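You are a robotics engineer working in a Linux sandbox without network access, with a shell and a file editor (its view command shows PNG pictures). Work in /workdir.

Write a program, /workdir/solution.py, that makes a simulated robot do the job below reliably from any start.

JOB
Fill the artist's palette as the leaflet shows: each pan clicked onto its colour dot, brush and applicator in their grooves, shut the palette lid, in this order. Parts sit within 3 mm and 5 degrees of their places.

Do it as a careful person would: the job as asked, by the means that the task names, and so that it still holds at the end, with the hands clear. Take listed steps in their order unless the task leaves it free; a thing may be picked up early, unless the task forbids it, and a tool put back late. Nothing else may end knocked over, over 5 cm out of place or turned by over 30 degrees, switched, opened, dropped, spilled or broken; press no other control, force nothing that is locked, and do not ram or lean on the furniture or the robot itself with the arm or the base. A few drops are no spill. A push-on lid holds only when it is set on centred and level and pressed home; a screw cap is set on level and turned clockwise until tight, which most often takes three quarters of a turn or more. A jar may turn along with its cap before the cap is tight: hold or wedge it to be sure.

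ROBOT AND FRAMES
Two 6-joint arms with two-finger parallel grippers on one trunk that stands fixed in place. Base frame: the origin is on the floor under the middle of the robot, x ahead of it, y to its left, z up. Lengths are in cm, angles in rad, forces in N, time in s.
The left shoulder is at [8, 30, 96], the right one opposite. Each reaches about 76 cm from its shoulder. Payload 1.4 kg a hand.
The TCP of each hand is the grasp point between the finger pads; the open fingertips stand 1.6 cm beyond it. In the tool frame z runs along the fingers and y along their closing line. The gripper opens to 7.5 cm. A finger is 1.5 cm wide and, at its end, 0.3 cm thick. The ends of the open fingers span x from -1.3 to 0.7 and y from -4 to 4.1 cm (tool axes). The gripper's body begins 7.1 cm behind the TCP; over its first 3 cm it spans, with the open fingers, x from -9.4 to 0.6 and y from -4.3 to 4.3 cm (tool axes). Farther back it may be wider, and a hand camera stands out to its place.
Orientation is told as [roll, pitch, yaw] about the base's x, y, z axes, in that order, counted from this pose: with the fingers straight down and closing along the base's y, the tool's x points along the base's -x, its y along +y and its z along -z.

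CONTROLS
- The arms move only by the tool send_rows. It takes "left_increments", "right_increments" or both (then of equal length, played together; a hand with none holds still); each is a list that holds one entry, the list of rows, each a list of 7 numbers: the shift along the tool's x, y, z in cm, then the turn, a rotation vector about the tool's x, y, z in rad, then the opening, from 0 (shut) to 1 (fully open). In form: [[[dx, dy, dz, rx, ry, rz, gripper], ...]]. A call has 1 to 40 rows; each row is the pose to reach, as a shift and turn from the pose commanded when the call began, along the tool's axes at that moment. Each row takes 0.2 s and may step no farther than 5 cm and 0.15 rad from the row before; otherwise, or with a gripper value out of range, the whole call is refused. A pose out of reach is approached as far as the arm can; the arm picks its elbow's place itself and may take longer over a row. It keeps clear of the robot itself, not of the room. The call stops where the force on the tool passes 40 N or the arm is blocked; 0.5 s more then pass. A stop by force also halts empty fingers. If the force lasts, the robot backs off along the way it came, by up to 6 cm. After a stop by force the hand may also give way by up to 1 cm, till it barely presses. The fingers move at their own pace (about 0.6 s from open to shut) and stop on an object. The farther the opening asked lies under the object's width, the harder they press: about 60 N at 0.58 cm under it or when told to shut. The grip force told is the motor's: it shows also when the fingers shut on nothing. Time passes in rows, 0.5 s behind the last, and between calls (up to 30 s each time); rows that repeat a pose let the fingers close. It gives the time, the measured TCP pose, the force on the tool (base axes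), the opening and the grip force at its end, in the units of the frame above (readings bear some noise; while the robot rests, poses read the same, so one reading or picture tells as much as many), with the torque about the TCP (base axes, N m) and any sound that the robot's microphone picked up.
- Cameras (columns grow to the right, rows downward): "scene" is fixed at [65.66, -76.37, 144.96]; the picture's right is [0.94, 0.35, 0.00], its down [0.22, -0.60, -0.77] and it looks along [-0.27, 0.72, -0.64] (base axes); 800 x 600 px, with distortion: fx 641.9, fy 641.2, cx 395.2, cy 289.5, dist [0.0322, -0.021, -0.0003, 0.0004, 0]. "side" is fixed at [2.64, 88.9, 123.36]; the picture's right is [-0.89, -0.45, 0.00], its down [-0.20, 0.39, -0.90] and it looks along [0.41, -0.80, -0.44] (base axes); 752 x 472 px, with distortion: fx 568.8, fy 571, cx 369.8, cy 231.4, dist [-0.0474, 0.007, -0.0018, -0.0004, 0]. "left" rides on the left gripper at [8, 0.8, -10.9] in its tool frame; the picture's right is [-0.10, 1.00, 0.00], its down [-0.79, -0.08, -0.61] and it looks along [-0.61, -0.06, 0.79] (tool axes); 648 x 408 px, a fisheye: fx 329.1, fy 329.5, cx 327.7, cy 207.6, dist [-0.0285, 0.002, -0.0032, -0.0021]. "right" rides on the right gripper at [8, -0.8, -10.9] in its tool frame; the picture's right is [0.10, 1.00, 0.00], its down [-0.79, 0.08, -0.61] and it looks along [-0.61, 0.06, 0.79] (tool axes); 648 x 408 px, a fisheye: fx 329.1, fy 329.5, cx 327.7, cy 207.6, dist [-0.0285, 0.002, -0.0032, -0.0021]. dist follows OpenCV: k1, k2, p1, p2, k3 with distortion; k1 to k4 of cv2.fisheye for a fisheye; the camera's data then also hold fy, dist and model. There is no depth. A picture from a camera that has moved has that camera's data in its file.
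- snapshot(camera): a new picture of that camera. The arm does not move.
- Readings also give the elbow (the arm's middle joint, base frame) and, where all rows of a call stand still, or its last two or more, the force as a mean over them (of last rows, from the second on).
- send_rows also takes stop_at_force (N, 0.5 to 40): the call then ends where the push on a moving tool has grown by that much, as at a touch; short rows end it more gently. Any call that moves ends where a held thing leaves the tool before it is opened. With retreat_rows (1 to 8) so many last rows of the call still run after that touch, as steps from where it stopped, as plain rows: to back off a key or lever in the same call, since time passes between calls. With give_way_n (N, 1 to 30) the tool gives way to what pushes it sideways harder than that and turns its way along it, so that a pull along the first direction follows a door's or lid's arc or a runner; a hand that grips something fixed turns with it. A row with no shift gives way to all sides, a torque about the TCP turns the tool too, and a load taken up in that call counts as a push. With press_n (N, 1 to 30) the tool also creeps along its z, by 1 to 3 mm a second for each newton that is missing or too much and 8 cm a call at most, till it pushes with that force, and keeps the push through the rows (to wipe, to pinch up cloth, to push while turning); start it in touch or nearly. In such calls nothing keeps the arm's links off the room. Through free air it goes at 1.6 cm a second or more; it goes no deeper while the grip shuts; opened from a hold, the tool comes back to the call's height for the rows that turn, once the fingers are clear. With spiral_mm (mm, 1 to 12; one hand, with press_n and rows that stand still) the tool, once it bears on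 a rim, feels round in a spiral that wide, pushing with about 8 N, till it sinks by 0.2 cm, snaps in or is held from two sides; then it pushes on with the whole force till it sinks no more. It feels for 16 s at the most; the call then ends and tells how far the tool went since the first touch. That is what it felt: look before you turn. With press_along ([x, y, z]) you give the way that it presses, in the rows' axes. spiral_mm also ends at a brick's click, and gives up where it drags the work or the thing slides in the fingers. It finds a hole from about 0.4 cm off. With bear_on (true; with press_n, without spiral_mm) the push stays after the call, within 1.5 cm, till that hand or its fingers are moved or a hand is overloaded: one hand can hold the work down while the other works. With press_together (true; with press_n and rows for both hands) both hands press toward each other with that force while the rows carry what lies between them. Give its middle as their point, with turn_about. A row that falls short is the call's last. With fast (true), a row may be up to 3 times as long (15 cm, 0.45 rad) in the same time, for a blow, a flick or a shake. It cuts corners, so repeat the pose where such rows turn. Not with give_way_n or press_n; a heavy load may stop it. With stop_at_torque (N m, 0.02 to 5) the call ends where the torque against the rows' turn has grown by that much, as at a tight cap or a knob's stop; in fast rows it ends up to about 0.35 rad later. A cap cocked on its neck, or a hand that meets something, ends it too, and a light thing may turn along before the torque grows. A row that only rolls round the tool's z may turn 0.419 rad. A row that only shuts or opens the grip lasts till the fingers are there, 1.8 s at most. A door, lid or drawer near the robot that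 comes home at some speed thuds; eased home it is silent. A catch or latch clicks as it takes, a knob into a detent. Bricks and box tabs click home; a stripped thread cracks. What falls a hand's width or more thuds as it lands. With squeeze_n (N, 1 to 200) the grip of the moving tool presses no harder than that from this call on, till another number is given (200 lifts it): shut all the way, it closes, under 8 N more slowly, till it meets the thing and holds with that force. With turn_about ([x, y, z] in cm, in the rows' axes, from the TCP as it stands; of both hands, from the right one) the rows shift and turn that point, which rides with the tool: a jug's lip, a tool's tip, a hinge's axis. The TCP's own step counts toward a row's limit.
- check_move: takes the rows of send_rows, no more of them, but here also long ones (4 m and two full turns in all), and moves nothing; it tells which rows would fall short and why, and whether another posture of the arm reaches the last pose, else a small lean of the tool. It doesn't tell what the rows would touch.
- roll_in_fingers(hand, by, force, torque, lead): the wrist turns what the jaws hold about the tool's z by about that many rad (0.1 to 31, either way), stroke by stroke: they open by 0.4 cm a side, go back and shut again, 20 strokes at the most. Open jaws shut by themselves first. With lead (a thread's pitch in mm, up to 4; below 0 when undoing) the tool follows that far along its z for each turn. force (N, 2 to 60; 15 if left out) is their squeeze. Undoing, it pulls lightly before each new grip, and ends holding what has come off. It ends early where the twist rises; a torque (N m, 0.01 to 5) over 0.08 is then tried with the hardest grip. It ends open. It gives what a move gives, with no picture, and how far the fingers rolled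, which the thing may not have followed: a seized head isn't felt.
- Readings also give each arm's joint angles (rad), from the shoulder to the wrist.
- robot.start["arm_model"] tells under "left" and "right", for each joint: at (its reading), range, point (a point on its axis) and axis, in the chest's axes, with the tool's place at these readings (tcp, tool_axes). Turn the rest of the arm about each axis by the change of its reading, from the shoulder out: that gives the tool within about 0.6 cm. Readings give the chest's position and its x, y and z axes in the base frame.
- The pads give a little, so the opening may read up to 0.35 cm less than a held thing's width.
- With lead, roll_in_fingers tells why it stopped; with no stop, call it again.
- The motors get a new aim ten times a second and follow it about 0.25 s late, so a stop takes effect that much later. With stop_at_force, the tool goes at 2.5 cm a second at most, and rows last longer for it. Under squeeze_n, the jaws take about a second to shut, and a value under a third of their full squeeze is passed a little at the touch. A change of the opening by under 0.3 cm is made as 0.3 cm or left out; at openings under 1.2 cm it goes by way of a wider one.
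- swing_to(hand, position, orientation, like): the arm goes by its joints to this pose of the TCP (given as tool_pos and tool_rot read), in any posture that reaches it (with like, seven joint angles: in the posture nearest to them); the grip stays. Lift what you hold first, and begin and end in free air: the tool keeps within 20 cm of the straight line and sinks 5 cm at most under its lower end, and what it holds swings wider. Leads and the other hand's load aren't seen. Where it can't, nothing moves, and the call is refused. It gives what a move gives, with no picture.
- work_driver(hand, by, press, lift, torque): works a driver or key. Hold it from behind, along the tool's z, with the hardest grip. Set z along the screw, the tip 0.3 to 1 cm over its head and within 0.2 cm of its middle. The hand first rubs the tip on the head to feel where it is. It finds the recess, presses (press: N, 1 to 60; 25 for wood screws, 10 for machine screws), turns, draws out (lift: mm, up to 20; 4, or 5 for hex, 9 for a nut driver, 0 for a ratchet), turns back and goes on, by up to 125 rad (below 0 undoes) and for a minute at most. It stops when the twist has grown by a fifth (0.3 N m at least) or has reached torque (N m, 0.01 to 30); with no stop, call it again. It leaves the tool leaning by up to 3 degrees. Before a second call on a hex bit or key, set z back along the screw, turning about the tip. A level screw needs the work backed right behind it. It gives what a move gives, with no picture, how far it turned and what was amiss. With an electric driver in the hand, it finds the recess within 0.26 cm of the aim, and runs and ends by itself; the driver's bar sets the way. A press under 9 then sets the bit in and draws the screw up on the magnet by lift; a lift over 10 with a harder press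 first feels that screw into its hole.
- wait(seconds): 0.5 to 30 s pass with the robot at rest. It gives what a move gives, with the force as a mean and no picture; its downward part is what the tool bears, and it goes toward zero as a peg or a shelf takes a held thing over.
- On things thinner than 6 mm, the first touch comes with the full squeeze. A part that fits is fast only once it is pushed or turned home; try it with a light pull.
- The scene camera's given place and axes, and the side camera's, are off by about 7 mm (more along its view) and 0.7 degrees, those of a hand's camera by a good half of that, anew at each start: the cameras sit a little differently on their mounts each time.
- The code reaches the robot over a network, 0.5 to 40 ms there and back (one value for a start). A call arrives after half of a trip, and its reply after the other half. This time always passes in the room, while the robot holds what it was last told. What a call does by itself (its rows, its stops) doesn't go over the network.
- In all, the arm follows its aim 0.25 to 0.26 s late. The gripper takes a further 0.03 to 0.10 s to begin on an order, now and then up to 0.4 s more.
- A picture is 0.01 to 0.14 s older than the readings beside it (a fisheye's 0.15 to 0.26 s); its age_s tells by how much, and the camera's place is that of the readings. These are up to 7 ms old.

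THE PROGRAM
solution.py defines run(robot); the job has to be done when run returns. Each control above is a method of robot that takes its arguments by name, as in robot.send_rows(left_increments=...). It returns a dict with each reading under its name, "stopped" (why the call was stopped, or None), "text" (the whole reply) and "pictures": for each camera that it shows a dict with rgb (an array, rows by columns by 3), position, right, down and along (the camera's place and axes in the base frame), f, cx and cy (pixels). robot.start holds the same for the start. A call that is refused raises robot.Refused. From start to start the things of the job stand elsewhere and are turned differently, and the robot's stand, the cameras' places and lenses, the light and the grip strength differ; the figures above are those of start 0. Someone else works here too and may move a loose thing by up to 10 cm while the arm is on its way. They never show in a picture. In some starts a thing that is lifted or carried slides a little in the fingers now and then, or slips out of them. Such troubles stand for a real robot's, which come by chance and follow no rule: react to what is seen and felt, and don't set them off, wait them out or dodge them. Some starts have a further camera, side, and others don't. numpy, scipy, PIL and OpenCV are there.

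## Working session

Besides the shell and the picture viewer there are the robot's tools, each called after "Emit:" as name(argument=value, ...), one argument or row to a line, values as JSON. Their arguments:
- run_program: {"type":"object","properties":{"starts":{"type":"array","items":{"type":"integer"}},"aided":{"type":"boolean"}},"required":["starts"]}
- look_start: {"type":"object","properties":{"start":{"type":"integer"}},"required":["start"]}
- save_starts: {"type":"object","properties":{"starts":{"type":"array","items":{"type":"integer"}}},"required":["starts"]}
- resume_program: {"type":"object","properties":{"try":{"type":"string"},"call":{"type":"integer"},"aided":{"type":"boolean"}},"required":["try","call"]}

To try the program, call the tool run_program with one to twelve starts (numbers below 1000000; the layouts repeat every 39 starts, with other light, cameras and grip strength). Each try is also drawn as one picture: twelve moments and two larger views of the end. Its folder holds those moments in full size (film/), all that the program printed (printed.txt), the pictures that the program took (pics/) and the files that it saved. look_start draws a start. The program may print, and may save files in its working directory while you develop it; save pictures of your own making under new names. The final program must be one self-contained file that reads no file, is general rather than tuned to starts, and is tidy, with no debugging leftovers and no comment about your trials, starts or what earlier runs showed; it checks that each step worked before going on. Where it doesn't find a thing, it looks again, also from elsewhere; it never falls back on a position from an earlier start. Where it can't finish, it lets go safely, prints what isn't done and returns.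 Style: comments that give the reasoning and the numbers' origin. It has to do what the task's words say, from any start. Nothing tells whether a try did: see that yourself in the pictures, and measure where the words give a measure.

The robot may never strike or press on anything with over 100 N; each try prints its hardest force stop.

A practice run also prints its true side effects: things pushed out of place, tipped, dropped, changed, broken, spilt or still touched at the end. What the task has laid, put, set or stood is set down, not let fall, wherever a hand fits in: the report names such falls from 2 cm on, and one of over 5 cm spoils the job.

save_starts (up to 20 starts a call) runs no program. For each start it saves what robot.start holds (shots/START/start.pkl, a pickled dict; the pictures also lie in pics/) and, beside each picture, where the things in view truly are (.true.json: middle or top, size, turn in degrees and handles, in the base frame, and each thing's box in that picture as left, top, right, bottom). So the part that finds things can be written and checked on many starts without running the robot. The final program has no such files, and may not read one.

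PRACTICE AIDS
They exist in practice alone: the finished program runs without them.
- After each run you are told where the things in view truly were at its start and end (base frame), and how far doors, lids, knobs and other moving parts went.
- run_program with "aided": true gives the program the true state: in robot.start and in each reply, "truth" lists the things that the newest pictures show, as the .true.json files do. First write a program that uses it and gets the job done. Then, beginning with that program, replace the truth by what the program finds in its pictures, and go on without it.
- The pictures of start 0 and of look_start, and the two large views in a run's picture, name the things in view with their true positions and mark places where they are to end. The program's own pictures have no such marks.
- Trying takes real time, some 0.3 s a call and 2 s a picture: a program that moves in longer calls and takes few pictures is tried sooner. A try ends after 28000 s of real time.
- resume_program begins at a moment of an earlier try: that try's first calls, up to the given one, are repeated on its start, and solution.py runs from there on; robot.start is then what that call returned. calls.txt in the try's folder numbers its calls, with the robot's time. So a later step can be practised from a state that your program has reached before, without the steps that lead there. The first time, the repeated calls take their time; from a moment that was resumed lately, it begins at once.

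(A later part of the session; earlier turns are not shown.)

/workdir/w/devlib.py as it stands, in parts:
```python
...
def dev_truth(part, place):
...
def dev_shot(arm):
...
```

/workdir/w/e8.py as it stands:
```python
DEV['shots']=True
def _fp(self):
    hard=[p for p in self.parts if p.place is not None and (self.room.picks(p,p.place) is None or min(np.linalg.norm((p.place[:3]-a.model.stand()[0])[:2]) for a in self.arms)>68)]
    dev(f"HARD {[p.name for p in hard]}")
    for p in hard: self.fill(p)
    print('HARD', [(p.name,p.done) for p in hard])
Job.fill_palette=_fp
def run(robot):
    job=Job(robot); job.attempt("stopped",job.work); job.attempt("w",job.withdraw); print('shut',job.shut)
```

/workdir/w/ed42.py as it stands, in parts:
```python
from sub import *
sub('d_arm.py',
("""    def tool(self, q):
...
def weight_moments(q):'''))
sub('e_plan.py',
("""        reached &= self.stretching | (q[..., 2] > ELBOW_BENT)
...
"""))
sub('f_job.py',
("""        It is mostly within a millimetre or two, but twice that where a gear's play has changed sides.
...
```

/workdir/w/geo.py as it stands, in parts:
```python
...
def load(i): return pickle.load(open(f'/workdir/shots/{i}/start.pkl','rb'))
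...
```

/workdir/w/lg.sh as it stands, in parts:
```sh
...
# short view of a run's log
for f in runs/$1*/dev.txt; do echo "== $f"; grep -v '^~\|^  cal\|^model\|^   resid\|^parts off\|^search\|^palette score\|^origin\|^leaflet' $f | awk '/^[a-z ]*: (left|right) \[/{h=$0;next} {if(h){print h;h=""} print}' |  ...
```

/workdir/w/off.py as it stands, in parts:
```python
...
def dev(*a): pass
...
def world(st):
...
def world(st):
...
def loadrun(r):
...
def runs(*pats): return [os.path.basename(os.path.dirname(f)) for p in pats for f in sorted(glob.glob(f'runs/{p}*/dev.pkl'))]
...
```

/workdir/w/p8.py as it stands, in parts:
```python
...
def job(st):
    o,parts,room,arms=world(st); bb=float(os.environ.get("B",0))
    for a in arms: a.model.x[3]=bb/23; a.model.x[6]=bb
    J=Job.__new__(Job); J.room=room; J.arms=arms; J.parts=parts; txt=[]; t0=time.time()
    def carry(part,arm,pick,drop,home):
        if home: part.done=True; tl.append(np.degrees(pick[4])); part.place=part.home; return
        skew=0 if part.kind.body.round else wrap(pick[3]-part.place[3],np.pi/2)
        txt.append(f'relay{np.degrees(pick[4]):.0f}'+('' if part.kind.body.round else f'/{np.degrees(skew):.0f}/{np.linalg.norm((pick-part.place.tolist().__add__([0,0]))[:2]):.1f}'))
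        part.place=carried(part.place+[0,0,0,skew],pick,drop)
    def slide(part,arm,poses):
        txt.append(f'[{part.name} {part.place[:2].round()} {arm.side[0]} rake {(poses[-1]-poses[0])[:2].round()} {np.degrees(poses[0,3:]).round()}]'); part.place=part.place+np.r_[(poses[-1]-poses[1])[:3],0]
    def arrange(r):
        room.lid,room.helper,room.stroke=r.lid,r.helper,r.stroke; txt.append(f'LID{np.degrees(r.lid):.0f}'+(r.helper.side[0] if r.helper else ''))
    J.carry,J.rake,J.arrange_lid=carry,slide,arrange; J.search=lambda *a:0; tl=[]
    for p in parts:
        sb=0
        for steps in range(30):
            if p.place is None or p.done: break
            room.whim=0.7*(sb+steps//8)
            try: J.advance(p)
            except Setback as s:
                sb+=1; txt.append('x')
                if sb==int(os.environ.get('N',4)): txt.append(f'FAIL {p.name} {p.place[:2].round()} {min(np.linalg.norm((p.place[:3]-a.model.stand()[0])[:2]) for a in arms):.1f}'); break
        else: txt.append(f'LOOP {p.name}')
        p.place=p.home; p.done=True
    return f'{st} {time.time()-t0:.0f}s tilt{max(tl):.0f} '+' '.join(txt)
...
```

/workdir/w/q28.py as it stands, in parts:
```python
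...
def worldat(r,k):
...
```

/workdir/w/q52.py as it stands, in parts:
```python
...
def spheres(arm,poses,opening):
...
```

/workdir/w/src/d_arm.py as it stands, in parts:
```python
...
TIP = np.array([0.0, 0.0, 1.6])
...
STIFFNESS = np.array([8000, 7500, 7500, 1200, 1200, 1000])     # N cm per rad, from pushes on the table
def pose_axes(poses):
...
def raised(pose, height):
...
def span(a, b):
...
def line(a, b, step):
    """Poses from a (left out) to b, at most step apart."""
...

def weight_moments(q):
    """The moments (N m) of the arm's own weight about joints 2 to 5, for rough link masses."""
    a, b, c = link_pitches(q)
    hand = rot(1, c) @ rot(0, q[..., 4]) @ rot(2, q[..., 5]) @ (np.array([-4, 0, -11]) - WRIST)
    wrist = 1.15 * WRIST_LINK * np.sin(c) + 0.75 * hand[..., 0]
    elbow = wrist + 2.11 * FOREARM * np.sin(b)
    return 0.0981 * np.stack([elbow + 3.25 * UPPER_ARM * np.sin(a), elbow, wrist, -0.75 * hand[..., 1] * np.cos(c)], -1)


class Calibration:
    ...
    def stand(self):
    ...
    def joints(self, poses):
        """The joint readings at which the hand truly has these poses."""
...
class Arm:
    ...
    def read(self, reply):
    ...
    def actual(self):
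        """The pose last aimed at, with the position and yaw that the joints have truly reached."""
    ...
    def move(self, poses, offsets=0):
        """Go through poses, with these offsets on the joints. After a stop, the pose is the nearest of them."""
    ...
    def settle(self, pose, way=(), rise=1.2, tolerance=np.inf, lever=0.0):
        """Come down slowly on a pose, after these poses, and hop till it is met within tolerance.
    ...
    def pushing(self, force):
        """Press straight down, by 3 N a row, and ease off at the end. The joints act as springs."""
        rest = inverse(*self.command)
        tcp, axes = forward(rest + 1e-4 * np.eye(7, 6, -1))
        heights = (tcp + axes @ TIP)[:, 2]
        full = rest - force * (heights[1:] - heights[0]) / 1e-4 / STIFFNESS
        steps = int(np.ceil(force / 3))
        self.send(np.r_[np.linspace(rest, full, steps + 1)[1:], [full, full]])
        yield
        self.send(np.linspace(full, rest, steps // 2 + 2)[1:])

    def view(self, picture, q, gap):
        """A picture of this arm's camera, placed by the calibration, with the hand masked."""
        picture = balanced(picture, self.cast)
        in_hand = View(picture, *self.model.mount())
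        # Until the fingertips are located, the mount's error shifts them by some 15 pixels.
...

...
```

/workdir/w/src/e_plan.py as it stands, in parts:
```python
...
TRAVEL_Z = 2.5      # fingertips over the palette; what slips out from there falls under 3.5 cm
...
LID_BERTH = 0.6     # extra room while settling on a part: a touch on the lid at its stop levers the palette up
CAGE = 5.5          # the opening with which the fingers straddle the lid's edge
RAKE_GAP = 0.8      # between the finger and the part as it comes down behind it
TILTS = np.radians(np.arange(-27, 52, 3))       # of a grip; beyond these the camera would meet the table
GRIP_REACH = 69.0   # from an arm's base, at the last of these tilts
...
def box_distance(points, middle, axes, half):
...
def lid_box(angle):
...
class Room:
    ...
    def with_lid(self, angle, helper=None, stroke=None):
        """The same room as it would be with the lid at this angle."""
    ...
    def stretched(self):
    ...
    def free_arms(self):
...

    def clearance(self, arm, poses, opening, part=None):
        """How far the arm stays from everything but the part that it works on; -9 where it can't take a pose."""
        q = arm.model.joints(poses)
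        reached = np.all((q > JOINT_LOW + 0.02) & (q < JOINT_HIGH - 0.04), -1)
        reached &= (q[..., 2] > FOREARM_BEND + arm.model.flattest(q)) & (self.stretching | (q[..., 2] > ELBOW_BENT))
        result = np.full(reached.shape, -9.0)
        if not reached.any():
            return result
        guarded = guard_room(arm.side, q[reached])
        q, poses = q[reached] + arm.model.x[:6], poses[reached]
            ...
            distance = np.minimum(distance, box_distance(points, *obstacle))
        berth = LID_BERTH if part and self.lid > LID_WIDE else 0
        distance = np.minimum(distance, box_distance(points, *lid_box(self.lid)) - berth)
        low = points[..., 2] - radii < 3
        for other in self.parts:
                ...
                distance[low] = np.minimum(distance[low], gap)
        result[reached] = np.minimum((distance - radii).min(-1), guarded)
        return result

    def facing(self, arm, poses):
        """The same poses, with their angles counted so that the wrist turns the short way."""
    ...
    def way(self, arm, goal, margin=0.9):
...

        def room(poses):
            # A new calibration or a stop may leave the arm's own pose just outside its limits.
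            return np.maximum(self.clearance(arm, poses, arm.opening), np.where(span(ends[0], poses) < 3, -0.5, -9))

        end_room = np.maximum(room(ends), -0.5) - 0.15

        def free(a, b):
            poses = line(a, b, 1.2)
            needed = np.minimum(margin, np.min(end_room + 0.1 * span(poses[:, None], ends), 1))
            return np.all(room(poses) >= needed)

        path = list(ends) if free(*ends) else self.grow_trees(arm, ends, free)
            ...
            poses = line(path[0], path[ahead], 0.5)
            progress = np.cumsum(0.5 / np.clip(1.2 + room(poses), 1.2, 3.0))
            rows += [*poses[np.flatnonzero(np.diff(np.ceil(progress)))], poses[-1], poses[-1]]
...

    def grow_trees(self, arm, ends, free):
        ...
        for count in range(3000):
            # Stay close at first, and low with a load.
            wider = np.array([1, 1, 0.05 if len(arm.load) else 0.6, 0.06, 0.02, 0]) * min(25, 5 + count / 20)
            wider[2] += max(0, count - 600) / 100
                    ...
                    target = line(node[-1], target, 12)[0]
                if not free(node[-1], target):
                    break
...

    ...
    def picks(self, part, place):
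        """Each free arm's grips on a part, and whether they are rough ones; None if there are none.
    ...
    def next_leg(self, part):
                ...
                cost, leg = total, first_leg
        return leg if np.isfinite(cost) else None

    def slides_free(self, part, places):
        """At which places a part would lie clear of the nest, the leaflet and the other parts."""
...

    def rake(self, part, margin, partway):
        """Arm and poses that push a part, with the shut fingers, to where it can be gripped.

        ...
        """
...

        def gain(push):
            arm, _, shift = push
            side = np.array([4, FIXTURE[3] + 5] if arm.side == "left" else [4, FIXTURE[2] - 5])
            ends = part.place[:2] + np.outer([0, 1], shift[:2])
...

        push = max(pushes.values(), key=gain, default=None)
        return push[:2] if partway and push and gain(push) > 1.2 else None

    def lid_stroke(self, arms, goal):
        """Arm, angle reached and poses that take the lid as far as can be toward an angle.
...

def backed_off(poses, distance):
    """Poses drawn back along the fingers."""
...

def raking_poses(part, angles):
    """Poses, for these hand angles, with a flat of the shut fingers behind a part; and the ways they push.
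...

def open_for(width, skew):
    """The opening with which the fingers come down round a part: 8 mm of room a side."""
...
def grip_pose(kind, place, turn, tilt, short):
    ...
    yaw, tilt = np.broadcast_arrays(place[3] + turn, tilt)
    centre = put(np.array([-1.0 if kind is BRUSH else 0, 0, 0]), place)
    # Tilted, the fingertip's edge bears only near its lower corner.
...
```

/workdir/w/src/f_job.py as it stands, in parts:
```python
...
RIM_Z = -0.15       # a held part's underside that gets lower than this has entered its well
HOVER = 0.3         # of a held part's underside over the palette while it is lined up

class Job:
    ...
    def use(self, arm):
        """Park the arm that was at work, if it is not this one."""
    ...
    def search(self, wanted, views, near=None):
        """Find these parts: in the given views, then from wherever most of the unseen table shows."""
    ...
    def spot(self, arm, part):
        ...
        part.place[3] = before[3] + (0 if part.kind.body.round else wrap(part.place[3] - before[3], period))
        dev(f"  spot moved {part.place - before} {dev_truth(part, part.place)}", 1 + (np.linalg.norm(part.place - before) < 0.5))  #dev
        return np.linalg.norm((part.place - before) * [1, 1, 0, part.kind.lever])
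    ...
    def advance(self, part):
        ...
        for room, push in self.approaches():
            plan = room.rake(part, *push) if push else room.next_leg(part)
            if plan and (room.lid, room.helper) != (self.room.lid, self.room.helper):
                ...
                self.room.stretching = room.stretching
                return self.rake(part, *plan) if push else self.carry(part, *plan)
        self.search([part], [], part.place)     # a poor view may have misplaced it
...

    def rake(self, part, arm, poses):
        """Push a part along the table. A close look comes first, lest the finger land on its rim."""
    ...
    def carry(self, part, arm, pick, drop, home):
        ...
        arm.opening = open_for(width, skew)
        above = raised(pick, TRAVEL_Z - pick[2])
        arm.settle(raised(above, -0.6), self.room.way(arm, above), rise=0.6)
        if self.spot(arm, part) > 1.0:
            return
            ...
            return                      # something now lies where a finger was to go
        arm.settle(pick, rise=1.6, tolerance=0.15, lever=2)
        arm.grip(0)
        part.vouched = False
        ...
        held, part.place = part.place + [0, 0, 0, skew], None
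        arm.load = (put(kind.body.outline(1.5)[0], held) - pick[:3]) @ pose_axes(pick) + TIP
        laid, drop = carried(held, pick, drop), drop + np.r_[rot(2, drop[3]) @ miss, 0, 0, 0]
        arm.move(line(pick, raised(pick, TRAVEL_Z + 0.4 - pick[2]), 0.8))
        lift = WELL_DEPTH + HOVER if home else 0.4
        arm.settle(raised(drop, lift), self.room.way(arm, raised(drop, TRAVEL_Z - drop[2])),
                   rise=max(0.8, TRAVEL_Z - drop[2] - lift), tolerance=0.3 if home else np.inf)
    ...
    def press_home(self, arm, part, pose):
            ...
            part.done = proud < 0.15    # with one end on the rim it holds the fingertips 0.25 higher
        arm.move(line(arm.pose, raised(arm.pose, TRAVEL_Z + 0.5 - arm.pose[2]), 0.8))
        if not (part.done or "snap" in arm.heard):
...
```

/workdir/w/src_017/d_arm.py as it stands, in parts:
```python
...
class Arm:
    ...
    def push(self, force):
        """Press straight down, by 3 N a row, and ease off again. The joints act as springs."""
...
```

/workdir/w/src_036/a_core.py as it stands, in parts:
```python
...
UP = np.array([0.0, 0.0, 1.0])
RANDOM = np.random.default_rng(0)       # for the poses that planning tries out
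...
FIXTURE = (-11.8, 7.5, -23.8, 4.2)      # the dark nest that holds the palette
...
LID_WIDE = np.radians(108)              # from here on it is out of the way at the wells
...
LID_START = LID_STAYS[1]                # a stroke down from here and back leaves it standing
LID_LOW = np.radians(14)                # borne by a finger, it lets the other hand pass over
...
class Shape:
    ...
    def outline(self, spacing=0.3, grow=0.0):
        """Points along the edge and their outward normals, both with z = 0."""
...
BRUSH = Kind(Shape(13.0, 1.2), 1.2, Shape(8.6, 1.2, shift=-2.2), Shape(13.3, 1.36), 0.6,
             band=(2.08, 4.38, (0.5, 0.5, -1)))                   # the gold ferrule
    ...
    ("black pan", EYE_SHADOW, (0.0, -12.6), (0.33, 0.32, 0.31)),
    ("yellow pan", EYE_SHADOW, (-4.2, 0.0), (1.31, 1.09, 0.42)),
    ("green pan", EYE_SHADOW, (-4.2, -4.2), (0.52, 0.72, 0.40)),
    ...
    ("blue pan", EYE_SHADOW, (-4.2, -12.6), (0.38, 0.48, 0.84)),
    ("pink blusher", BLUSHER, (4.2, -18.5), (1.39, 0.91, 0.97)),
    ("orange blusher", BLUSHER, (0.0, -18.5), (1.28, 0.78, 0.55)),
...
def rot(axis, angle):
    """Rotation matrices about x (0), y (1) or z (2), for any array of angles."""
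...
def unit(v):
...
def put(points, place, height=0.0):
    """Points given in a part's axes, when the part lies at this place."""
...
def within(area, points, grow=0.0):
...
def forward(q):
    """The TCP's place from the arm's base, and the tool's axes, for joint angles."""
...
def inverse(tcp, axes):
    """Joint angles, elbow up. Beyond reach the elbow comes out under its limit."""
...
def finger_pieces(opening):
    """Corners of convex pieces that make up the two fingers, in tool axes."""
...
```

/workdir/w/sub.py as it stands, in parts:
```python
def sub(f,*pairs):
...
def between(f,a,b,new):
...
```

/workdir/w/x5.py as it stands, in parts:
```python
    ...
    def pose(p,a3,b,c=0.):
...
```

```bash
cd /workdir && for s in 310:purple 293:purple 284:blue; do n=${s%:*}; p=${s#*:}; echo "=== $n"; grep 'model' runs/038_start$n/dev.txt | grep -v held | cut -c1-110; grep -n '' runs/038_start$n/dev.txt | grep -v 'palette share\|  cal \|:~  held\|:~  bear\|:~  push\|:~HEARD\|:~  rele\|:~parts\|parts off: $' | grep -B14 -A14 'SETBACK' | sed 's/real=[0-9]*//; s/the commanded pose.*//; s/ lag .*//' | cut -c1-150 ; done
```

```text
=== 310
model left off [ 0.74  0.27  0.26  1.    2.63 -0.7 ] base [0.45 5.18 0.  ] lean [ 0.22 -0.71] mount [-0.42 -0.
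model right off [-0.18  0.5  -0.15  4.36 -0.42  1.61] base [ 1.87 -0.19 -0.21] lean [-0.33 -0.93] mount [ 0.35
393:~  picture 76 t=880 
396:~  settle err [ 0.05  0.01 -0.07 -0.24]
397:~  settle err [-0.06 -0.02  0.03  0.  ]
398:~  settle err [-0.05 -0.04 -0.09  0.  ]
399:~  settle err [0.02 0.11 0.01 0.12]
400:~  settle err [ 0.08 -0.06 -0.    0.09]
401:~  picture 77 t=896 
404:~  picture 78 t=899 
406:  bearing at 0.01 [vs truth [0.25 0.22 0.16] tilt 21]
407:  held at [0.07 0.04 0.5  0.  ] share 0.33 inhand [ 0.05 -0.    0.   -0.  ] model [0.16 0.04 0.19] [vs truth [0.22 0.19 0.15] tilt 21]
408:~  picture 79 t=902 
411:~  settle err [-0.06  0.06 -0.01 -0.08]
413:  push 23 heard 
414:STOP stopped in row 12 (left hand): the arm was blocked (hand on something outside); the comman F [-0.5, 0.7, 0.7]
415:SETBACK purple pan: the left arm did not get there: stopped in row 12 (left hand): the arm was blocked (hand on something outside); 
416:purple pan: left [ 0. -9.] tilt 9 skew 0.00 to [-18.96 -20.15] t=929
417:~  settle err [ 0.03 -0.03 -0.26  0.02]
418:~  picture 80 t=938 
419:~  spot moved [ 0.09  0.04 -0.    0.  ] [vs truth [ 0.1   0.02 -0.05] tilt 15]
420:~  settle err [-0.06  0.12  0.25  0.24]
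421:~  settle err [ 0.11 -0.15  0.17  0.03]
422:~  settle err [-0.13  0.09 -0.25  0.05]
423:~  settle err [ 0.16 -0.03  0.09 -0.24]
424:~  settle err [ 0.22 -0.19  0.28 -0.19]
425:~  gripped gap 2.47 miss [ 0.14  0.   -0.01]
426:~  settle err [ 0.09 -0.11  0.12  0.4 ]
427:purple pan: left [-19. -20.] tilt 3 skew 0.00 to home t=970
428:~  settle err [-0.12  0.03  0.03 -0.29]
429:~  picture 81 t=974 
=== 293
model left off [ 0.31  0.3  -0.26  1.67  1.31  0.38] base [ 0.65  0.13 -0.14] lean [-0.04 -0.83] mount [-0.05 
model right off [0.57 0.58 0.39 3.17 2.39 3.82] base [ 1.44 -0.05 -0.16] lean [ 0.38 -1.13] mount [-0.24  0.16
272:~  settle err [ 0.    0.07  0.01 -0.01]
273:~  settle err [ 0.12 -0.07  0.18  0.  ]
274:~  settle err [ 0.01 -0.06  0.03  0.1 ]
275:~  picture 56 t=606 
278:~  picture 57 t=609 
282:~  picture 58 t=613 
285:~  settle err [-0.01  0.09  0.03  0.  ]
288:purple pan: right [ 22. -29.] tilt 51 skew 0.00 to [-18.91  20.16] t=513
289:~  settle err [-0.19 -0.03 -0.35  0.12]
290:~  picture 59 t=640 
291:  spot moved [-0.6  -0.18 -0.    0.  ] [vs truth [-0.45 -0.09  0.05] tilt 0]
292:~  settle err [0.13 0.04 0.24 0.06]
293:~  settle err [-0.14 -0.   -0.14  0.02]
294:~  settle err [ 0.06 -0.01 -0.05 -0.35]
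295:SETBACK purple pan: the fingers are 0.0 cm apart, not 2.6 
296:purple pan: right [ 21. -30.] tilt 48 skew 0.00 to [-18.9    0.17] t=665
297:~  settle err [-0.05  0.01 -0.02  0.14]
298:~  picture 60 t=678 
299:  spot moved [1.42 0.39 0.   0.  ] [vs truth [-0.43  0.01  0.05] tilt 0]
300:purple pan: right rakes [ 26.05 -28.22  -0.69   0.75   1.11  -1.2 ] by [-3.   -0.09] lid 130
301:search: missing [('purple pan', False)] unseen 60
302:~  settle err [-0.01 -0.03 -0.97  0.08]
303:~  picture 61 t=688 
304:search: missing [] unseen 30
307:lid 130 to 97: right [ 17.87 -20.25  11.85   1.16   1.47   0.5 ]
308:~  picture 62 t=705 
309:  clasp 98.8 score 0.53
310:~  rival -1.8 0.01
311:purple pan: right rakes [ 25.77 -30.25  -0.67   0.28   0.98  -1.  ] by [-2.51  1.65] lid 100
=== 284
model left off [-0.03  0.78  0.1   4.9   0.29  0.52] base [ 2.18 -0.12 -0.28] lean [ 0.01 -1.32] mount [-0.   
model right off [ 0.17 -0.08  0.54 -2.88  0.44 -1.01] base [-1.   -0.03  0.06] lean [-0.03 -1.06] mount [ 0.58
421:~  picture 81 t=949 
424:~  picture 82 t=952 
428:~  picture 83 t=955 
431:~  settle err [ 0.02 -0.02  0.08 -0.  ]
434:lid 130 to 88: left [17.59  0.24 11.51 -0.93  1.4  -0.54]
435:~  picture 84 t=989 
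436:  clasp 87.2 score 0.71
437:~  rival -3.0 0.00
438:lid 87 to 14: right [  7.1  -20.71  15.07   1.36   1.23  -0.7 ]
439:blue pan: left [16. -7.] tilt 36 skew 0.00 to [-18.79 -10.12] t=996
440:~  settle err [-0.07  0.02 -0.34  0.27]
441:~  picture 85 t=1020 
442:~  spot moved [-0.07  0.16 -0.    0.  ] [vs truth [-0.19  0.07  0.05] tilt 0]
443:~  settle err [0.01 0.   0.14 0.09]
444:SETBACK blue pan: the fingers are 0.0 cm apart, not 2.6 
445:blue pan: left [16. -6.] tilt 36 skew 0.00 to [-8.76 10.  ] t=1036
446:~  settle err [-0.25  0.07 -0.45 -0.14]
447:~  picture 86 t=1048 
448:  spot moved [ 1.58 -0.14  0.    0.  ] [vs truth [-0.21  0.13  0.05] tilt 0]
449:blue pan: left rakes [20.21 -7.97 -0.86 -0.44  0.6   1.82] by [-2.2   2.04] lid 14
450:search: missing [('blue pan', False)] unseen 67
451:~  settle err [-0.01 -0.02 -0.23  0.03]
452:~  picture 87 t=1061 
453:search: missing [] unseen 34
456:~  settle err [0.14 0.01 0.78 0.05]
457:~  settle err [-0.03 -0.02 -0.22  0.06]
458:  raked, tip off [ 0.3  -0.29  0.04]
459:search: missing [('blue pan', False)] unseen 68
460:~  settle err [-0.    0.01 -0.46  0.05]
```

```bash
cd /workdir && grep -n '' runs/038_start296/dev.txt | grep -A12 ':teal pan: ' | tail -32 | grep -v 'settle\|palette share' | cut -c1-140 | head -20; cat > w/q53.py <<'EOF'
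from q52 import *
r='038_start296'; D=loadrun(r)
o,parts,room,arms=worldat(r,82); a=arms[0]; room.lid=np.radians(87.2); p=parts[10]; print(p.place,a.model.stand()[0])
for m in D['moves']:
    if m['k'] in (82,83) and m['side']=='left': print(m['k'],round(m['t']),len(m['poses']),m['poses'][0],m['poses'][-1],len(m['load']),m['opening'],m['poses'][:,2].max())
ms=[m for m in D['moves'] if m['k']==83 and len(m['load'])]; m=ms[0]; a.pose=m['poses'][-1]; a.load=m['load']; a.opening=0; p.place=None
print(room.clearance(a,raised(a.pose,np.arange(0,20.,2)),0), np.degrees(a.model.joints(a.pose)))
pts,rad,names=spheres(a,a.pose[None],0); d=box_distance(pts,*lid_box(room.lid))-rad; j=d[0].argmin(); print(d[0,j],names[j],pts[0,j]); d=box_distance(pts,*room.leaflet)-rad; j=d[0].argmin(); print(d[0,j],names[j],pts[0,j])
EOF
cd w; python q53.py
```

```text
480:~  gripped gap 2.48 miss [-0.08  0.    0.08]
481:SETBACK teal pan: the left arm has no free way 
482:~  picture 96 t=1243 real=1188
483:  clasp 87.2 score 0.74
484:~  rival -3.0 0.00
485:lid 87 to 130: right [  6.99 -20.3   15.95   1.55   1.61   0.25]
486:~  picture 97 t=1262 real=1202
--
735:teal pan: left [ 13. -18.] tilt -15 skew 0.00 to [-19.18  -9.82] t=1909
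737:~  picture 139 t=1945 real=1610
738:~  spot moved [-0.1  -0.01 -0.    0.  ] [vs truth [-0.01 -0.03  0.05] tilt 0]
740:~  gripped gap 2.45 miss [ 0.11  0.   -0.03]
742:lid 71 to 130: right [  2.86 -19.88  14.89   1.42   1.62   0.25]
743:~  picture 140 t=2000 real=1639
744:  clasp 129.0 score 0.54
745:~  rival -3.0 0.00
746:teal pan: left [-19. -10.] tilt -3 skew 0.00 to home t=1982
748:~  picture 141 t=2017 real=1647
749:~  spot moved [ 0.01  0.05 -0.    0.  ] [vs truth [-0.04  0.    0.05] tilt 0]
751:~  gripped gap 2.45 miss [-0.02  0.   -0.12]
[ 14.964 -18.552  -1.4     0.   ] [-36.487   5.06   20.39 ]
82 832 46 [-20.648  23.091  22.79    0.85    0.      0.   ] [ 14.964 -18.819   1.9     1.571  -0.471   0.   ] 0 4.2 22.789832222057978
83 901 16 [ 14.964 -18.819   1.9     1.571  -0.471   0.   ] [ 15.01  -18.582  -0.573   1.571  -0.471   0.   ] 0 4.2 1.9
83 905 17 [ 15.01  -18.582  -0.573   1.571  -0.471   0.   ] [ 15.01  -18.582  -0.573   1.571  -0.471   0.   ] 0 4.2 1.0269902230215435
83 908 17 [ 15.01  -18.582  -0.573   1.571  -0.471   0.   ] [ 15.01  -18.582  -0.573   1.571  -0.471   0.   ] 0 4.2 1.0269902230215435
83 914 6 [ 15.01  -18.582  -0.573   1.571  -0.471   0.   ] [ 15.01  -18.582   2.9     1.571  -0.471   0.   ] 8 0 2.9
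83 916 8 [ 14.767 -18.463   1.942   1.566  -0.471   0.   ] [ 14.767 -18.463  -0.573   1.566  -0.471   0.   ] 8 0 1.941898215492566
83 926 7 [ 14.767 -18.463  -0.573   1.566  -0.471   0.   ] [ 14.767 -18.463   3.      1.566  -0.471   0.   ] 0 3.48 3.0
83 928 40 [ 14.767 -18.463   3.      1.566  -0.471   0.   ] [-20.648  23.091  22.79    0.85    0.      0.   ] 0 3.48 22.789832222057978
[ 1.459  1.557  1.654 -9.    -9.    -9.    -9.    -9.    -9.    -9.   ] [ -12.522   72.203   40.444   58.83    27.112 -105.463]
1.459055340432634 [-8.4  3.7 -7.7] [11.309 -6.876  7.373]
1.964279434589213 arm[6.8 0.  0. ] [21.608 -7.857 17.867]
```

```bash
cd /workdir/w && cat > q54.py <<'EOF'
from off import *
n=0
for r in runs('034','036','038'):
    D=loadrun(r)
    for m in D.get('moves',[]):
        if len(m['load']) and np.linalg.norm((m['poses'][0]-m['poses'][-1])[:2])>3:
            n+=1; z=m['poses'][:,2]
            if z.max()>3.6: print(r,m['k'],m['side'],'lid',np.degrees(m['lid']).round(),'rows',len(z),'zmax',z.max().round(1),'rows>4.2',(z>4.2).sum(),m['poses'][0][:2].round(),m['poses'][-1][:2].round())
print(n)
EOF
python q54.py; cd ..; grep -h 'left the tool' runs/0{2[6-9],3[0-8]}*/printed.txt | wc -l; ls -d runs/0{2[6-9],3[0-8]}* | wc -l
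```

```text
038_start296 140 left lid 71.0 rows 69 zmax 4.8 rows>4.2 8 [ 13. -18.] [-19. -10.]
038_start300 54 left lid 71.0 rows 74 zmax 12.0 rows>4.2 47 [ 20. -16.] [-19. -30.]
038_start310 67 right lid 84.0 rows 52 zmax 3.8 rows>4.2 0 [ 13. -24.] [-19. -20.]
285
8
96
```

```bash
cd /workdir/w && cat > q55.py <<'EOF'
from off import *
import re
rows=[]
for r in runs('026','027','028','029','03'):
    cur=None
    for l in open(f'runs/{r}/dev.txt'):
        m=re.match(r'([a-z ]+): (left|right) \[(.*?)\] tilt (\S+) skew',l)
        if m: cur=(m[1],m[2],np.array(m[3].split(),float),float(m[4])); continue
        m=re.search(r'spot moved \[(.*?)\] \[vs truth \[(.*?)\]',l)
        if m and cur:
            mv=np.array(m[1].split(),float)[:2]; e=np.array(m[2].split(),float)[:2]
            if np.linalg.norm(mv)<1.0 and np.linalg.norm(e)<1.5 and not within(FIXTURE,cur[2]): rows.append((cur[3],*e,*(e-mv),int(r[:3])))
            cur=None
A=np.array(rows)
for lo,hi in ((-30,-10),(-10,10),(10,25),(25,35),(35,44),(44,52)):
    s=(A[:,0]>=lo)&(A[:,0]<hi); print(lo,hi,s.sum(),'spot mean',A[s,1:3].mean(0),'sd',A[s,1:3].std(0),'before mean',A[s,3:5].mean(0),'sd',A[s,3:5].std(0),'half',((A[s,1]+A[s,3])/2).std().round(3))
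s=(A[:,0]>=33)&(A[:,5]>=38); print(A[s].round(2))
EOF
python q55.py
```

```text
-30 -10 247 spot mean [-0.067 -0.032] sd [0.156 0.079] before mean [-0.047 -0.073] sd [0.141 0.126] half 0.129
-10 10 947 spot mean [-0.039 -0.032] sd [0.072 0.068] before mean [-0.04  -0.055] sd [0.104 0.099] half 0.071
10 25 98 spot mean [ 0.01  -0.013] sd [0.254 0.108] before mean [ 0.002 -0.032] sd [0.187 0.112] half 0.211
25 35 53 spot mean [-0.037 -0.02 ] sd [0.097 0.089] before mean [-0.035 -0.039] sd [0.134 0.105] half 0.091
35 44 33 spot mean [-0.049 -0.024] sd [0.188 0.087] before mean [ 0.097 -0.026] sd [0.26  0.088] half 0.188
44 52 56 spot mean [-0.062 -0.009] sd [0.196 0.105] before mean [ 0.019 -0.029] sd [0.123 0.066] half 0.129
[[45.   -0.16  0.02 -0.11  0.04 38.  ]
 [39.   -0.39 -0.01  0.08 -0.03 38.  ]
 [45.    0.03  0.05  0.03  0.   38.  ]
 [39.   -0.16  0.11  0.1  -0.19 38.  ]
 [36.   -0.19  0.07 -0.12 -0.09 38.  ]
 [45.   -0.13  0.01  0.    0.01 38.  ]
 [36.   -0.    0.06 -0.   -0.11 38.  ]
 [51.   -0.06  0.13 -0.05 -0.04 38.  ]
 [45.   -0.19 -0.07  0.01 -0.13 38.  ]
 [33.    0.01  0.13 -0.08  0.03 38.  ]
 [51.   -0.45 -0.09  0.15  0.09 38.  ]
 [51.   -0.3  -0.13  0.05  0.06 38.  ]
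 [39.   -0.21 -0.15 -0.01 -0.08 38.  ]
 [45.   -0.04  0.03  0.07  0.03 38.  ]
 [51.    0.02  0.01 -0.01 -0.05 38.  ]
 [51.   -0.08  0.01 -0.01 -0.06 38.  ]
 [45.   -0.29 -0.08 -0.04 -0.02 38.  ]
 [45.   -0.37 -0.04 -0.05 -0.05 38.  ]
 [51.   -0.19 -0.03 -0.07 -0.06 38.  ]]
```

```bash
cd /workdir/w && cp -r src src_038 && cat sub.py && grep -n 'def confirm' -A22 src/c_detect.py && cat > q56.py <<'EOF'
from off import *
# is there any pose with the shut fingertips on a far part's top?
def tops(room,arm,part,ahead,n=200000):
    ang=RANDOM.uniform([-1.6,0.3,-2.4],[1.6,1.4,2.4],(n,3)); poses=np.pad(ang,((0,0),(3,0))); axes=pose_axes(poses)
    corners=np.array([(x,y,0) for x in(-.5,.5) for y in(-.3,.3)]); w=np.einsum('nij,kj->nki',axes,corners); low=w[np.arange(n),w[...,2].argmin(1)]
    way=unit((part.place[:3]-arm.model.stand()[0])*[1,1,0])
    poses[:,:3]=part.place[:3]+part.kind.height*UP+ahead*way-low
    q=arm.model.joints(poses); poses=poses[(q[:,2]>0.3)]
    c=np.minimum(room.clearance(arm,poses,0,part),room.clearance(arm,raised(poses,1.2),0,part)) if len(poses) else np.array([-9])
    return poses,c
for st,name,bs in ((26,'yellow pan',(-1,0,1)),(29,'pink blusher',(-2,-1.5,-1))):
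  for b in bs:
    o,parts,room,arms=world(st)
    for a in arms: a.model.x[3]=b/23; a.model.x[6]=b
    p=[x for x in parts if x.name==name][0]; i=parts.index(p)
    for x in parts[:i]: x.place=x.home
    if b==bs[0]: print(st,p.place,room.leaflet[0],[(p.place[:3]-a.model.stand()[0]).round(1) for a in arms])
    rooms=[room.with_lid(np.radians(l)) for l in (130,100,73,0)]
    for a in arms:
        s=room.with_lid(LID_START).lid_stroke([a],LID_LOW)
        if s: rooms.append(room.with_lid(s[1],a,s[2]))
    out=[]
    for r in rooms:
        r=r.stretched()
        for a in r.free_arms():
            poses,c=tops(r,a,p,0.2 if p.kind.body.round else -0.8,60000)
            if c.max()>-1: out.append(f'{np.degrees(r.lid):.0f}{a.side[0]}:{c.max():.1f}({(c>0).sum()}) {np.degrees(poses[c.argmax(),3:]).round()}')
    print(st,b,*out,flush=True)
EOF
python q56.py
```

```text
def sub(f,*pairs):
    s=open('/workdir/w/src/'+f).read()
    for a,b in pairs:
        assert a in s,(f,a); s=s.replace(a,b)
    open('/workdir/w/src/'+f,'w').write(s)
def between(f,a,b,new):
    s=open('/workdir/w/src/'+f).read(); i=s.index(a); j=s.index(b,i+1) if b else len(s)
    open('/workdir/w/src/'+f,'w').write(s[:i]+new+s[j:])
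125:def confirm(view, part, place, look_alikes=(), expected=False):
126-    """Test a hunch about a part: its outline must be there, and its or a look-alike's colour inside.
127-
128-    Less will do where the part is expected, for the hand may hide and shade it there.
129-    """
130-    wide = max(2.0, 0.6 * view.picture["f"] / np.linalg.norm(view.position - place[:3]))    # 0.6 cm in pixels
131-    place, edges = fit_part(view, part, place, (0.5, 0.5, 0.001, 0.2), (wide, wide, 3, 2, 2))
132-    shown, share = face_share(view, part, place)
133-    tone, tint = face_tone(view, part, place)
134-    shade = hand_shade(view, place[:3] + UP)
135-    dev_note(edges=edges, shown=shown, share=share, tone=tone, m=None if tone is None else min(mismatch(tone, p, shade) for p in [part, *look_alikes]), place=place)  #dev
136-    # A disc on a half hidden blusher's end comes to 0.9 of the share with 0.6 shown.
137-    least_shown, least_share = (0.4, 0.45) if expected else (0.72, 0.92 if part.kind.pan else 0.7)
138-    # A face that is cocked, or seen at a slant, misses its model's edge by a pixel or two.
139-    least_edges = 0.15 if expected and share > 0.85 else 0.35
140-    if shown < least_shown or share < least_share or edges < least_edges or tint > (0.25 if expected else 0.1):
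141-        return None
142-    if min(mismatch(tone, other, shade) for other in [part, *look_alikes]) > (4.5 if expected else 3.3):
143-        return None
144-    if part.kind is BRUSH and not has_ferrule(view, place):
145-        return None
146-    return Sighting(part.kind, place, tone, shade, sharpness(view, place[:3]) * shown * share / (1 + 4 * shade ** 2))
147-
26 [ 19.25  -14.35   -1.4    -2.426] [26.926 13.095  9.098] [array([ 67.5, -29.6, -22. ]), array([ 67.5,  30.4, -22. ])]
26 -1 0l:0.7(57) [-37.  63.  62.] 0r:1.0(105) [18. 60. 84.] 14r:1.0(99) [17. 60. 89.] 14l:0.9(45) [-36.  60.  65.]
26 0 73r:-0.4(0) [ 30.  52. 112.] 0l:1.0(238) [-35.  54.  63.] 0r:1.0(599) [ 38.  56. -54.] 14r:1.0(528) [24. 54. 91.] 14l:1.0(116) [-37.  58.  55.]
26 1 73r:-0.2(0) [ 30.  51. 113.] 0l:1.0(244) [-25.  56.  62.] 0r:1.0(641) [ 5. 53. 74.] 14r:1.0(522) [ 42.  55. -57.] 14l:1.0(232) [-37.  56.  66.]
29 [ 21.05  -25.95   -1.4    -2.793] [27.126 20.095  9.098] [array([ 70.3, -41.2, -22. ]), array([ 70.3,  18.8, -22. ])]
29 -2 130r:1.0(212) [12. 57. 94.] 100r:0.9(101) [ 50.  61. -90.] 73r:1.0(252) [-2. 52. 93.] 0r:1.0(605) [-0. 52. 85.] 14r:1.0(597) [-7. 55. 77.]
29 -1.5 130r:1.0(424) [ 11.  50. 105.] 100r:1.0(176) [ 55.  60. -79.] 73r:1.0(515) [ 44.  55. -83.] 0r:1.0(1094) [ 25.  54. -71.] 14r:1.0(1117) [13. 56. 82.]
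29 -1 130r:1.0(645) [ 17.  46. 105.] 100r:1.0(358) [ 50.  58. -54.] 73r:1.0(803) [ 39.  51. -91.] 0r:1.0(1667) [ 37.  52. -85.] 14r:1.0(1604) [ 43.  53. -82.]
```

```bash
cd /workdir/w && cat > ed43.py <<'EOF'
from sub import *
# A: room to the lid on the way
sub('e_plan.py',
('''    def clearance(self, arm, poses, opening, part=None):
        """How far the arm stays from everything but the part that it works on; -9 where it can't take a pose."""
        q = arm.model.joints(poses)
''','''    def clearance(self, arm, poses, opening, part=None):
        """How far the arm stays from everything but the part that it works on; -9 where it can't take a pose."""
        berth = LID_BERTH if part and self.lid > LID_WIDE else 0
        return (self.clearances(arm, poses, opening, part) - [0, berth]).min(-1)

    def clearances(self, arm, poses, opening, part=None):
        """The same in two figures: from all the rest, and from the lid."""
        q = arm.model.joints(poses)
'''),
('result = np.full(reached.shape, -9.0)','result = np.full((*reached.shape, 2), -9.0)'),
('''        berth = LID_BERTH if part and self.lid > LID_WIDE else 0
        distance = np.minimum(distance, box_distance(points, *lid_box(self.lid)) - berth)
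''',''),
('''        result[reached] = np.minimum((distance - radii).min(-1), guarded)
''','''        result[reached] = np.c_[np.minimum((distance - radii).min(-1), guarded),
                                (box_distance(points, *lid_box(self.lid)) - radii).min(-1)]
'''),
('''            return np.maximum(self.clearance(arm, poses, arm.opening), np.where(span(ends[0], poses) < 3, -0.5, -9))
''','''            floor = np.where(span(ends[0], poses) < 3, -0.5, -9)
            return np.maximum(self.clearances(arm, poses, arm.opening), floor[:, None])
'''),
('''        def free(a, b):
            poses = line(a, b, 1.2)
            needed = np.minimum(margin, np.min(end_room + 0.1 * span(poses[:, None], ends), 1))
            return np.all(room(poses) >= needed)
''','''        def free(a, b, lid_margin=LID_MARGIN):
            poses = line(a, b, 1.2)
            near_ends = np.min(end_room + 0.1 * span(poses[:, None], ends)[..., None], 1)
            return np.all(room(poses) >= np.minimum([margin, max(margin, lid_margin)], near_ends))
'''),
('np.clip(1.2 + room(poses), 1.2, 3.0)','np.clip((room(poses) + [1.2, 0.2]).min(1), 1.2, 3.0)'),
('if not free(node[-1], target):','if not free(node[-1], target, LID_MARGIN - count / 600):'),
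('''            # Stay close at first, and low with a load.
''','''            # Stay close at first, low with a load, and wide of the lid.
'''),
('''CAGE = 5.5 ''','''LID_MARGIN = 2.0    # from the lid on the way, where friction and play put the hand up to 1 cm off its path
CAGE = 5.5 '''),
# B: a leg counts only if there is a way for it
('''        return leg if np.isfinite(cost) else None
''','''        return leg if np.isfinite(cost) and self.passable(part, *leg[:3]) else None

    def passable(self, part, arm, pick, drop):
        """Whether a way leads from one pose to the other with the part in the hand."""
        loaded = copy(arm)
        loaded.pose, loaded.opening, loaded.load = lifted(pick), 0, load_points(part.kind, part.place, pick)
        with suppress(Setback):
            return bool(self.way(loaded, lifted(drop)))
'''),
('''def backed_off(poses, distance):''','''def lifted(pose, extra=0.0):
    return raised(pose, TRAVEL_Z + extra - pose[2])


def load_points(kind, place, pose):
    """Points round the underside of a part that is taken with this pose, in tool axes."""
    return (put(kind.body.outline(1.5)[0], place) - pose[:3]) @ pose_axes(pose) + TIP


def backed_off(poses, distance):'''))
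sub('f_job.py',
('''        above = raised(pick, TRAVEL_Z - pick[2])
        arm.settle(raised(above, -0.6), self.room.way(arm, above), rise=0.6)
''','''        arm.settle(lifted(pick, -0.6), self.room.way(arm, lifted(pick)), rise=0.6)
'''),
('arm.load = (put(kind.body.outline(1.5)[0], held) - pick[:3]) @ pose_axes(pick) + TIP','arm.load = load_points(kind, held, pick)'),
('raised(pick, TRAVEL_Z + 0.4 - pick[2])','lifted(pick, 0.4)'),
('raised(drop, TRAVEL_Z - drop[2])','lifted(drop)'),
('raised(arm.pose, TRAVEL_Z + 0.5 - arm.pose[2])','lifted(arm.pose, 0.5)'),
# C: range from a flat view, deeper grips for the table
('''        dev(f"  spot moved''','''        # A flat view tells range poorly: a millimetre in the hand's height shows as four. So a small
        # shift is taken along the line of sight to where it is least, with height known twice as well.
        shift, sight = (part.place - before)[:3], part.place[:3] + part.kind.height * UP - view.position
        if np.linalg.norm(shift) < 1:
            part.place[:3] -= sight * (shift @ (sight * [1, 1, 4])) / (sight @ (sight * [1, 1, 4]))
        dev(f"  spot moved'''),
('''        arm.settle(pick, rise=1.6, tolerance=0.15, lever=2)
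''','''        if not (home or within(FIXTURE, planned)):      # with no well to enter, a deeper grip is the surer one
            pick, drop = raised(pick, -0.2), raised(drop, -0.2)
        arm.settle(pick, rise=1.6, tolerance=0.15, lever=2)
'''))
EOF
python ed43.py && cp -r src src_043 && cat > ed44.py <<'EOF'
from sub import *
sub('d_arm.py',
('''def weight_moments(q):''','''def pressing(q):
    """By how much the joints, which act as springs, must be told to go on for the fingertips to press down with 1 N."""
    tcp, axes = forward(q[..., None, :] + 1e-4 * np.eye(7, 6, -1))
    heights = (tcp + axes @ TIP)[..., 2]
    return (heights[..., :1] - heights[..., 1:]) / 1e-4 / STIFFNESS


def weight_moments(q):'''),
('''        """Press straight down, by 3 N a row, and ease off at the end. The joints act as springs."""
        rest = inverse(*self.command)
        tcp, axes = forward(rest + 1e-4 * np.eye(7, 6, -1))
        heights = (tcp + axes @ TIP)[:, 2]
        full = rest - force * (heights[1:] - heights[0]) / 1e-4 / STIFFNESS
        steps = int(np.ceil(force / 3))
''','''        """Press straight down, by 3 N a row, and ease off at the end."""
        rest = inverse(*self.command)
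        full, steps = rest + force * pressing(rest), int(np.ceil(force / 3))
'''),
('''    def view(self, picture, q, gap):''','''    def drag(self, start, end, force):
        """Go from pose to pose with the fingertips pressing down; the force comes and goes while they rest."""
        poses = np.array([*[start] * 8, *line(start, end, 0.3), *[end] * 10])
        share = np.minimum(np.arange(len(poses)), np.arange(len(poses))[::-1]).clip(0, 6) / 6
        self.move(poses, force * share[:, None] * pressing(self.model.joints(poses)))

    def view(self, picture, q, gap):'''))
between('e_plan.py','    def rake(self, part, margin, partway):','        def gain(push):','''    def drag(self, part, margin, partway):
        """Arm and poses that drag a part, with the shut fingertips on its top, to where it can be gripped.

        They may come at any slant, which reaches farther and lower than a grip does.
        With partway, a drag that only brings it nearer to the arm or to the palette's side will do.
        """
        starts = touching_poses(part, RANDOM.uniform([-2.1, 0, -2.4], [2.1, 1.25, 2.4], (60000, 3)))
        shifts = rot(2, np.arange(20) * np.pi / 10)[:, None, :, 0] * np.arange(11.0)[:, None]    # by direction, length
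        slides = self.slides_free(part, part.place[:3] + shifts)
        drags = []                      # the best for each arm, direction and length
        for arm in self.free_arms():
            fit = starts[self.clearance(arm, starts, 0, part) > margin][:60]
            poses = fit[:, None, None] + np.pad(shifts, ((0, 0), (0, 0), (0, 3)))
            room = np.minimum(*(self.clearance(arm, raised(poses, z), 0, part) for z in (0, 1.5)))
            room = np.minimum.accumulate(np.where(slides, room, -9), -1)
            worth = np.where(room > margin, room.clip(0, 1.5) - poses[..., 4], -9)
            for direction, length in np.argwhere((room[..., 3:] > margin).any(0)) + [0, 3]:
                best = poses[worth[:, direction, length].argmax(), direction, [0, length]]
                drags.append((arm, self.facing(arm, best), shifts[direction, length]))
        for arm, poses, shift in sorted(drags, key=lambda drag: np.linalg.norm(drag[2])):
            # It must be within reach also if it stays 1.5 cm behind.
            if all(self.picks(part, part.place + np.r_[shift - behind * unit(shift), 0]) for behind in (1.5, 0)):
                return arm, poses

''')
sub('e_plan.py',
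('''        def gain(push):
            arm, _, shift = push
''','''        def gain(drag):
            arm, _, shift = drag
'''),
('''        push = max(pushes.values(), key=gain, default=None)
        return push[:2] if partway and push and gain(push) > 1.2 else None
''','''        drag = max(drags, key=gain, default=None)
        return drag[:2] if partway and drag and gain(drag) > 1.2 else None
'''),
('RAKE_GAP = 0.8      # between the finger and the part as it comes down behind it\n',''))
between('e_plan.py','def raking_poses(part, angles):','def open_for(','''def touching_poses(part, angles):
    """Poses, for these hand angles, with the lowest corner of the shut fingertips on the middle of a part's top."""
    poses = np.pad(angles, ((0, 0), (3, 0)))
    pieces = finger_pieces(0)[[0, 4]] - TIP
    tips, backs = (ring.reshape(-1, 3) @ pose_axes(poses).transpose(0, 2, 1) for ring in np.split(pieces, 2, 1))
    lowest = tips[np.arange(len(poses)), tips[..., 2].argmin(1)]
    poses[:, :3] = weight_centre(part.kind, part.place) + part.kind.height * UP - lowest
    # The fingers must rise from there, or they would bear on the part's edge and tip it.
    return poses[backs[..., 2].min(1) > lowest[:, 2] + 0.7]


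def weight_centre(kind, place):
    return put(np.array([-1.0 if kind is BRUSH else 0, 0, 0]), place)


''')
sub('e_plan.py',('centre = put(np.array([-1.0 if kind is BRUSH else 0, 0, 0]), place)','centre = weight_centre(kind, place)'))
between('f_job.py','    def rake(self, part, arm, poses):','    def carry(','''    def drag(self, part, arm, poses):
        """Drag a part along the table. A close look comes first, lest the fingertips land on its edge and tip it."""
        dev(f"{part.name}: {arm.side} drags {poses[0]} by {(poses[-1] - poses[0])[:2]} lid {np.degrees(self.room.lid):.0f}")  #dev
        before = part.place
        self.search([part], [], before)
        if part.place is None or np.linalg.norm((part.place - before)[:2]) > 0.5:
            return
        start, end = poses + np.pad((part.place - before)[:2], (0, 4))
        dev(f"  seen {dev_truth(part, part.place)}")  #dev
        self.use(arm)
        arm.opening = 0
        arm.settle(raised(start, 0.3), self.room.way(arm, raised(start, 1.5)), tolerance=0.2)
        dev_shot(arm)  #dev
        part.place = part.place + (end - start)[:4]
        arm.drag(start, end, DRAG_FORCE)
        dev(f"  dragged, tip off {(arm.actual() - arm.pose)[:3]}")  #dev
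        dev_shot(arm)  #dev
        arm.move(line(end, raised(end, 1.5), 0.5))
        expected = part.place  #dev
        self.search([part], [], part.place)
        dev(f"  part off {None if part.place is None else part.place - expected}")  #dev

''')
sub('f_job.py',('room.rake(part, *push)','room.drag(part, *push)'),('self.rake(part, *plan)','self.drag(part, *plan)'),
('HOVER = 0.3 ','DRAG_FORCE = 3\nHOVER = 0.3 '))
s=open('/workdir/w/p8.py').read()
s=s.replace("J.carry,J.rake,J.arrange_lid","J.carry,J.drag,J.arrange_lid").replace("(poses[-1]-poses[1])[:3]","(poses[-1]-poses[0])[:3]").replace(" rake {"," drag {")
open('/workdir/w/p8.py','w').write(s)
EOF
python ed44.py && grep -n 'passable\|helper in' src/e_plan.py && time python p8.py 26 29 27 11 | cut -c1-420
```

```text
145:        other_arm = [] if self.helper in (None, arm) else arm_boxes(self.helper, self.stroke[-1])
301:        return leg if np.isfinite(cost) and self.passable(part, *leg[:3]) else None
303:    def passable(self, part, arm, pick, drop):
26 26s tilt33 relay3 relay39 [purple pan [ 21. -23.] r drag [-4. -5.] [26. 55. 85.]] relay48 LID14l [yellow pan [ 19. -14.] r drag [-2. -7.] [26. 58. 86.]] relay48 LID130 relay36 relay27/-0/0.3 relay18/0/0.3
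29 36s tilt33 relay0 relay0 relay0 LID100 relay51/0/1.1 LID130 relay51/-0/1.1 relay15/-0/0.3
27 27s tilt6 relay6 relay0 LID14l [purple pan [ 20. -16.] r drag [-4. -5.] [25. 55. 88.]] relay48 LID130 relay9/-0/0.2 relay24/0/0.3 relay3/-0/0.1
11 31s tilt18 relay42 relay24 relay15 LID14r [blue pan [16. -6.] l drag [-2.  2.] [-21.  27.  95.]] relay33 LID130 relay45/17/1.6 relay15/0/0.3 relay-15/-17/0.3
real	1m8.229s
user	1m59.381s
sys	0m2.425s
```

```bash
cd /workdir && python w/build.py dev w/e8.py
```

```text
2274 lines
```

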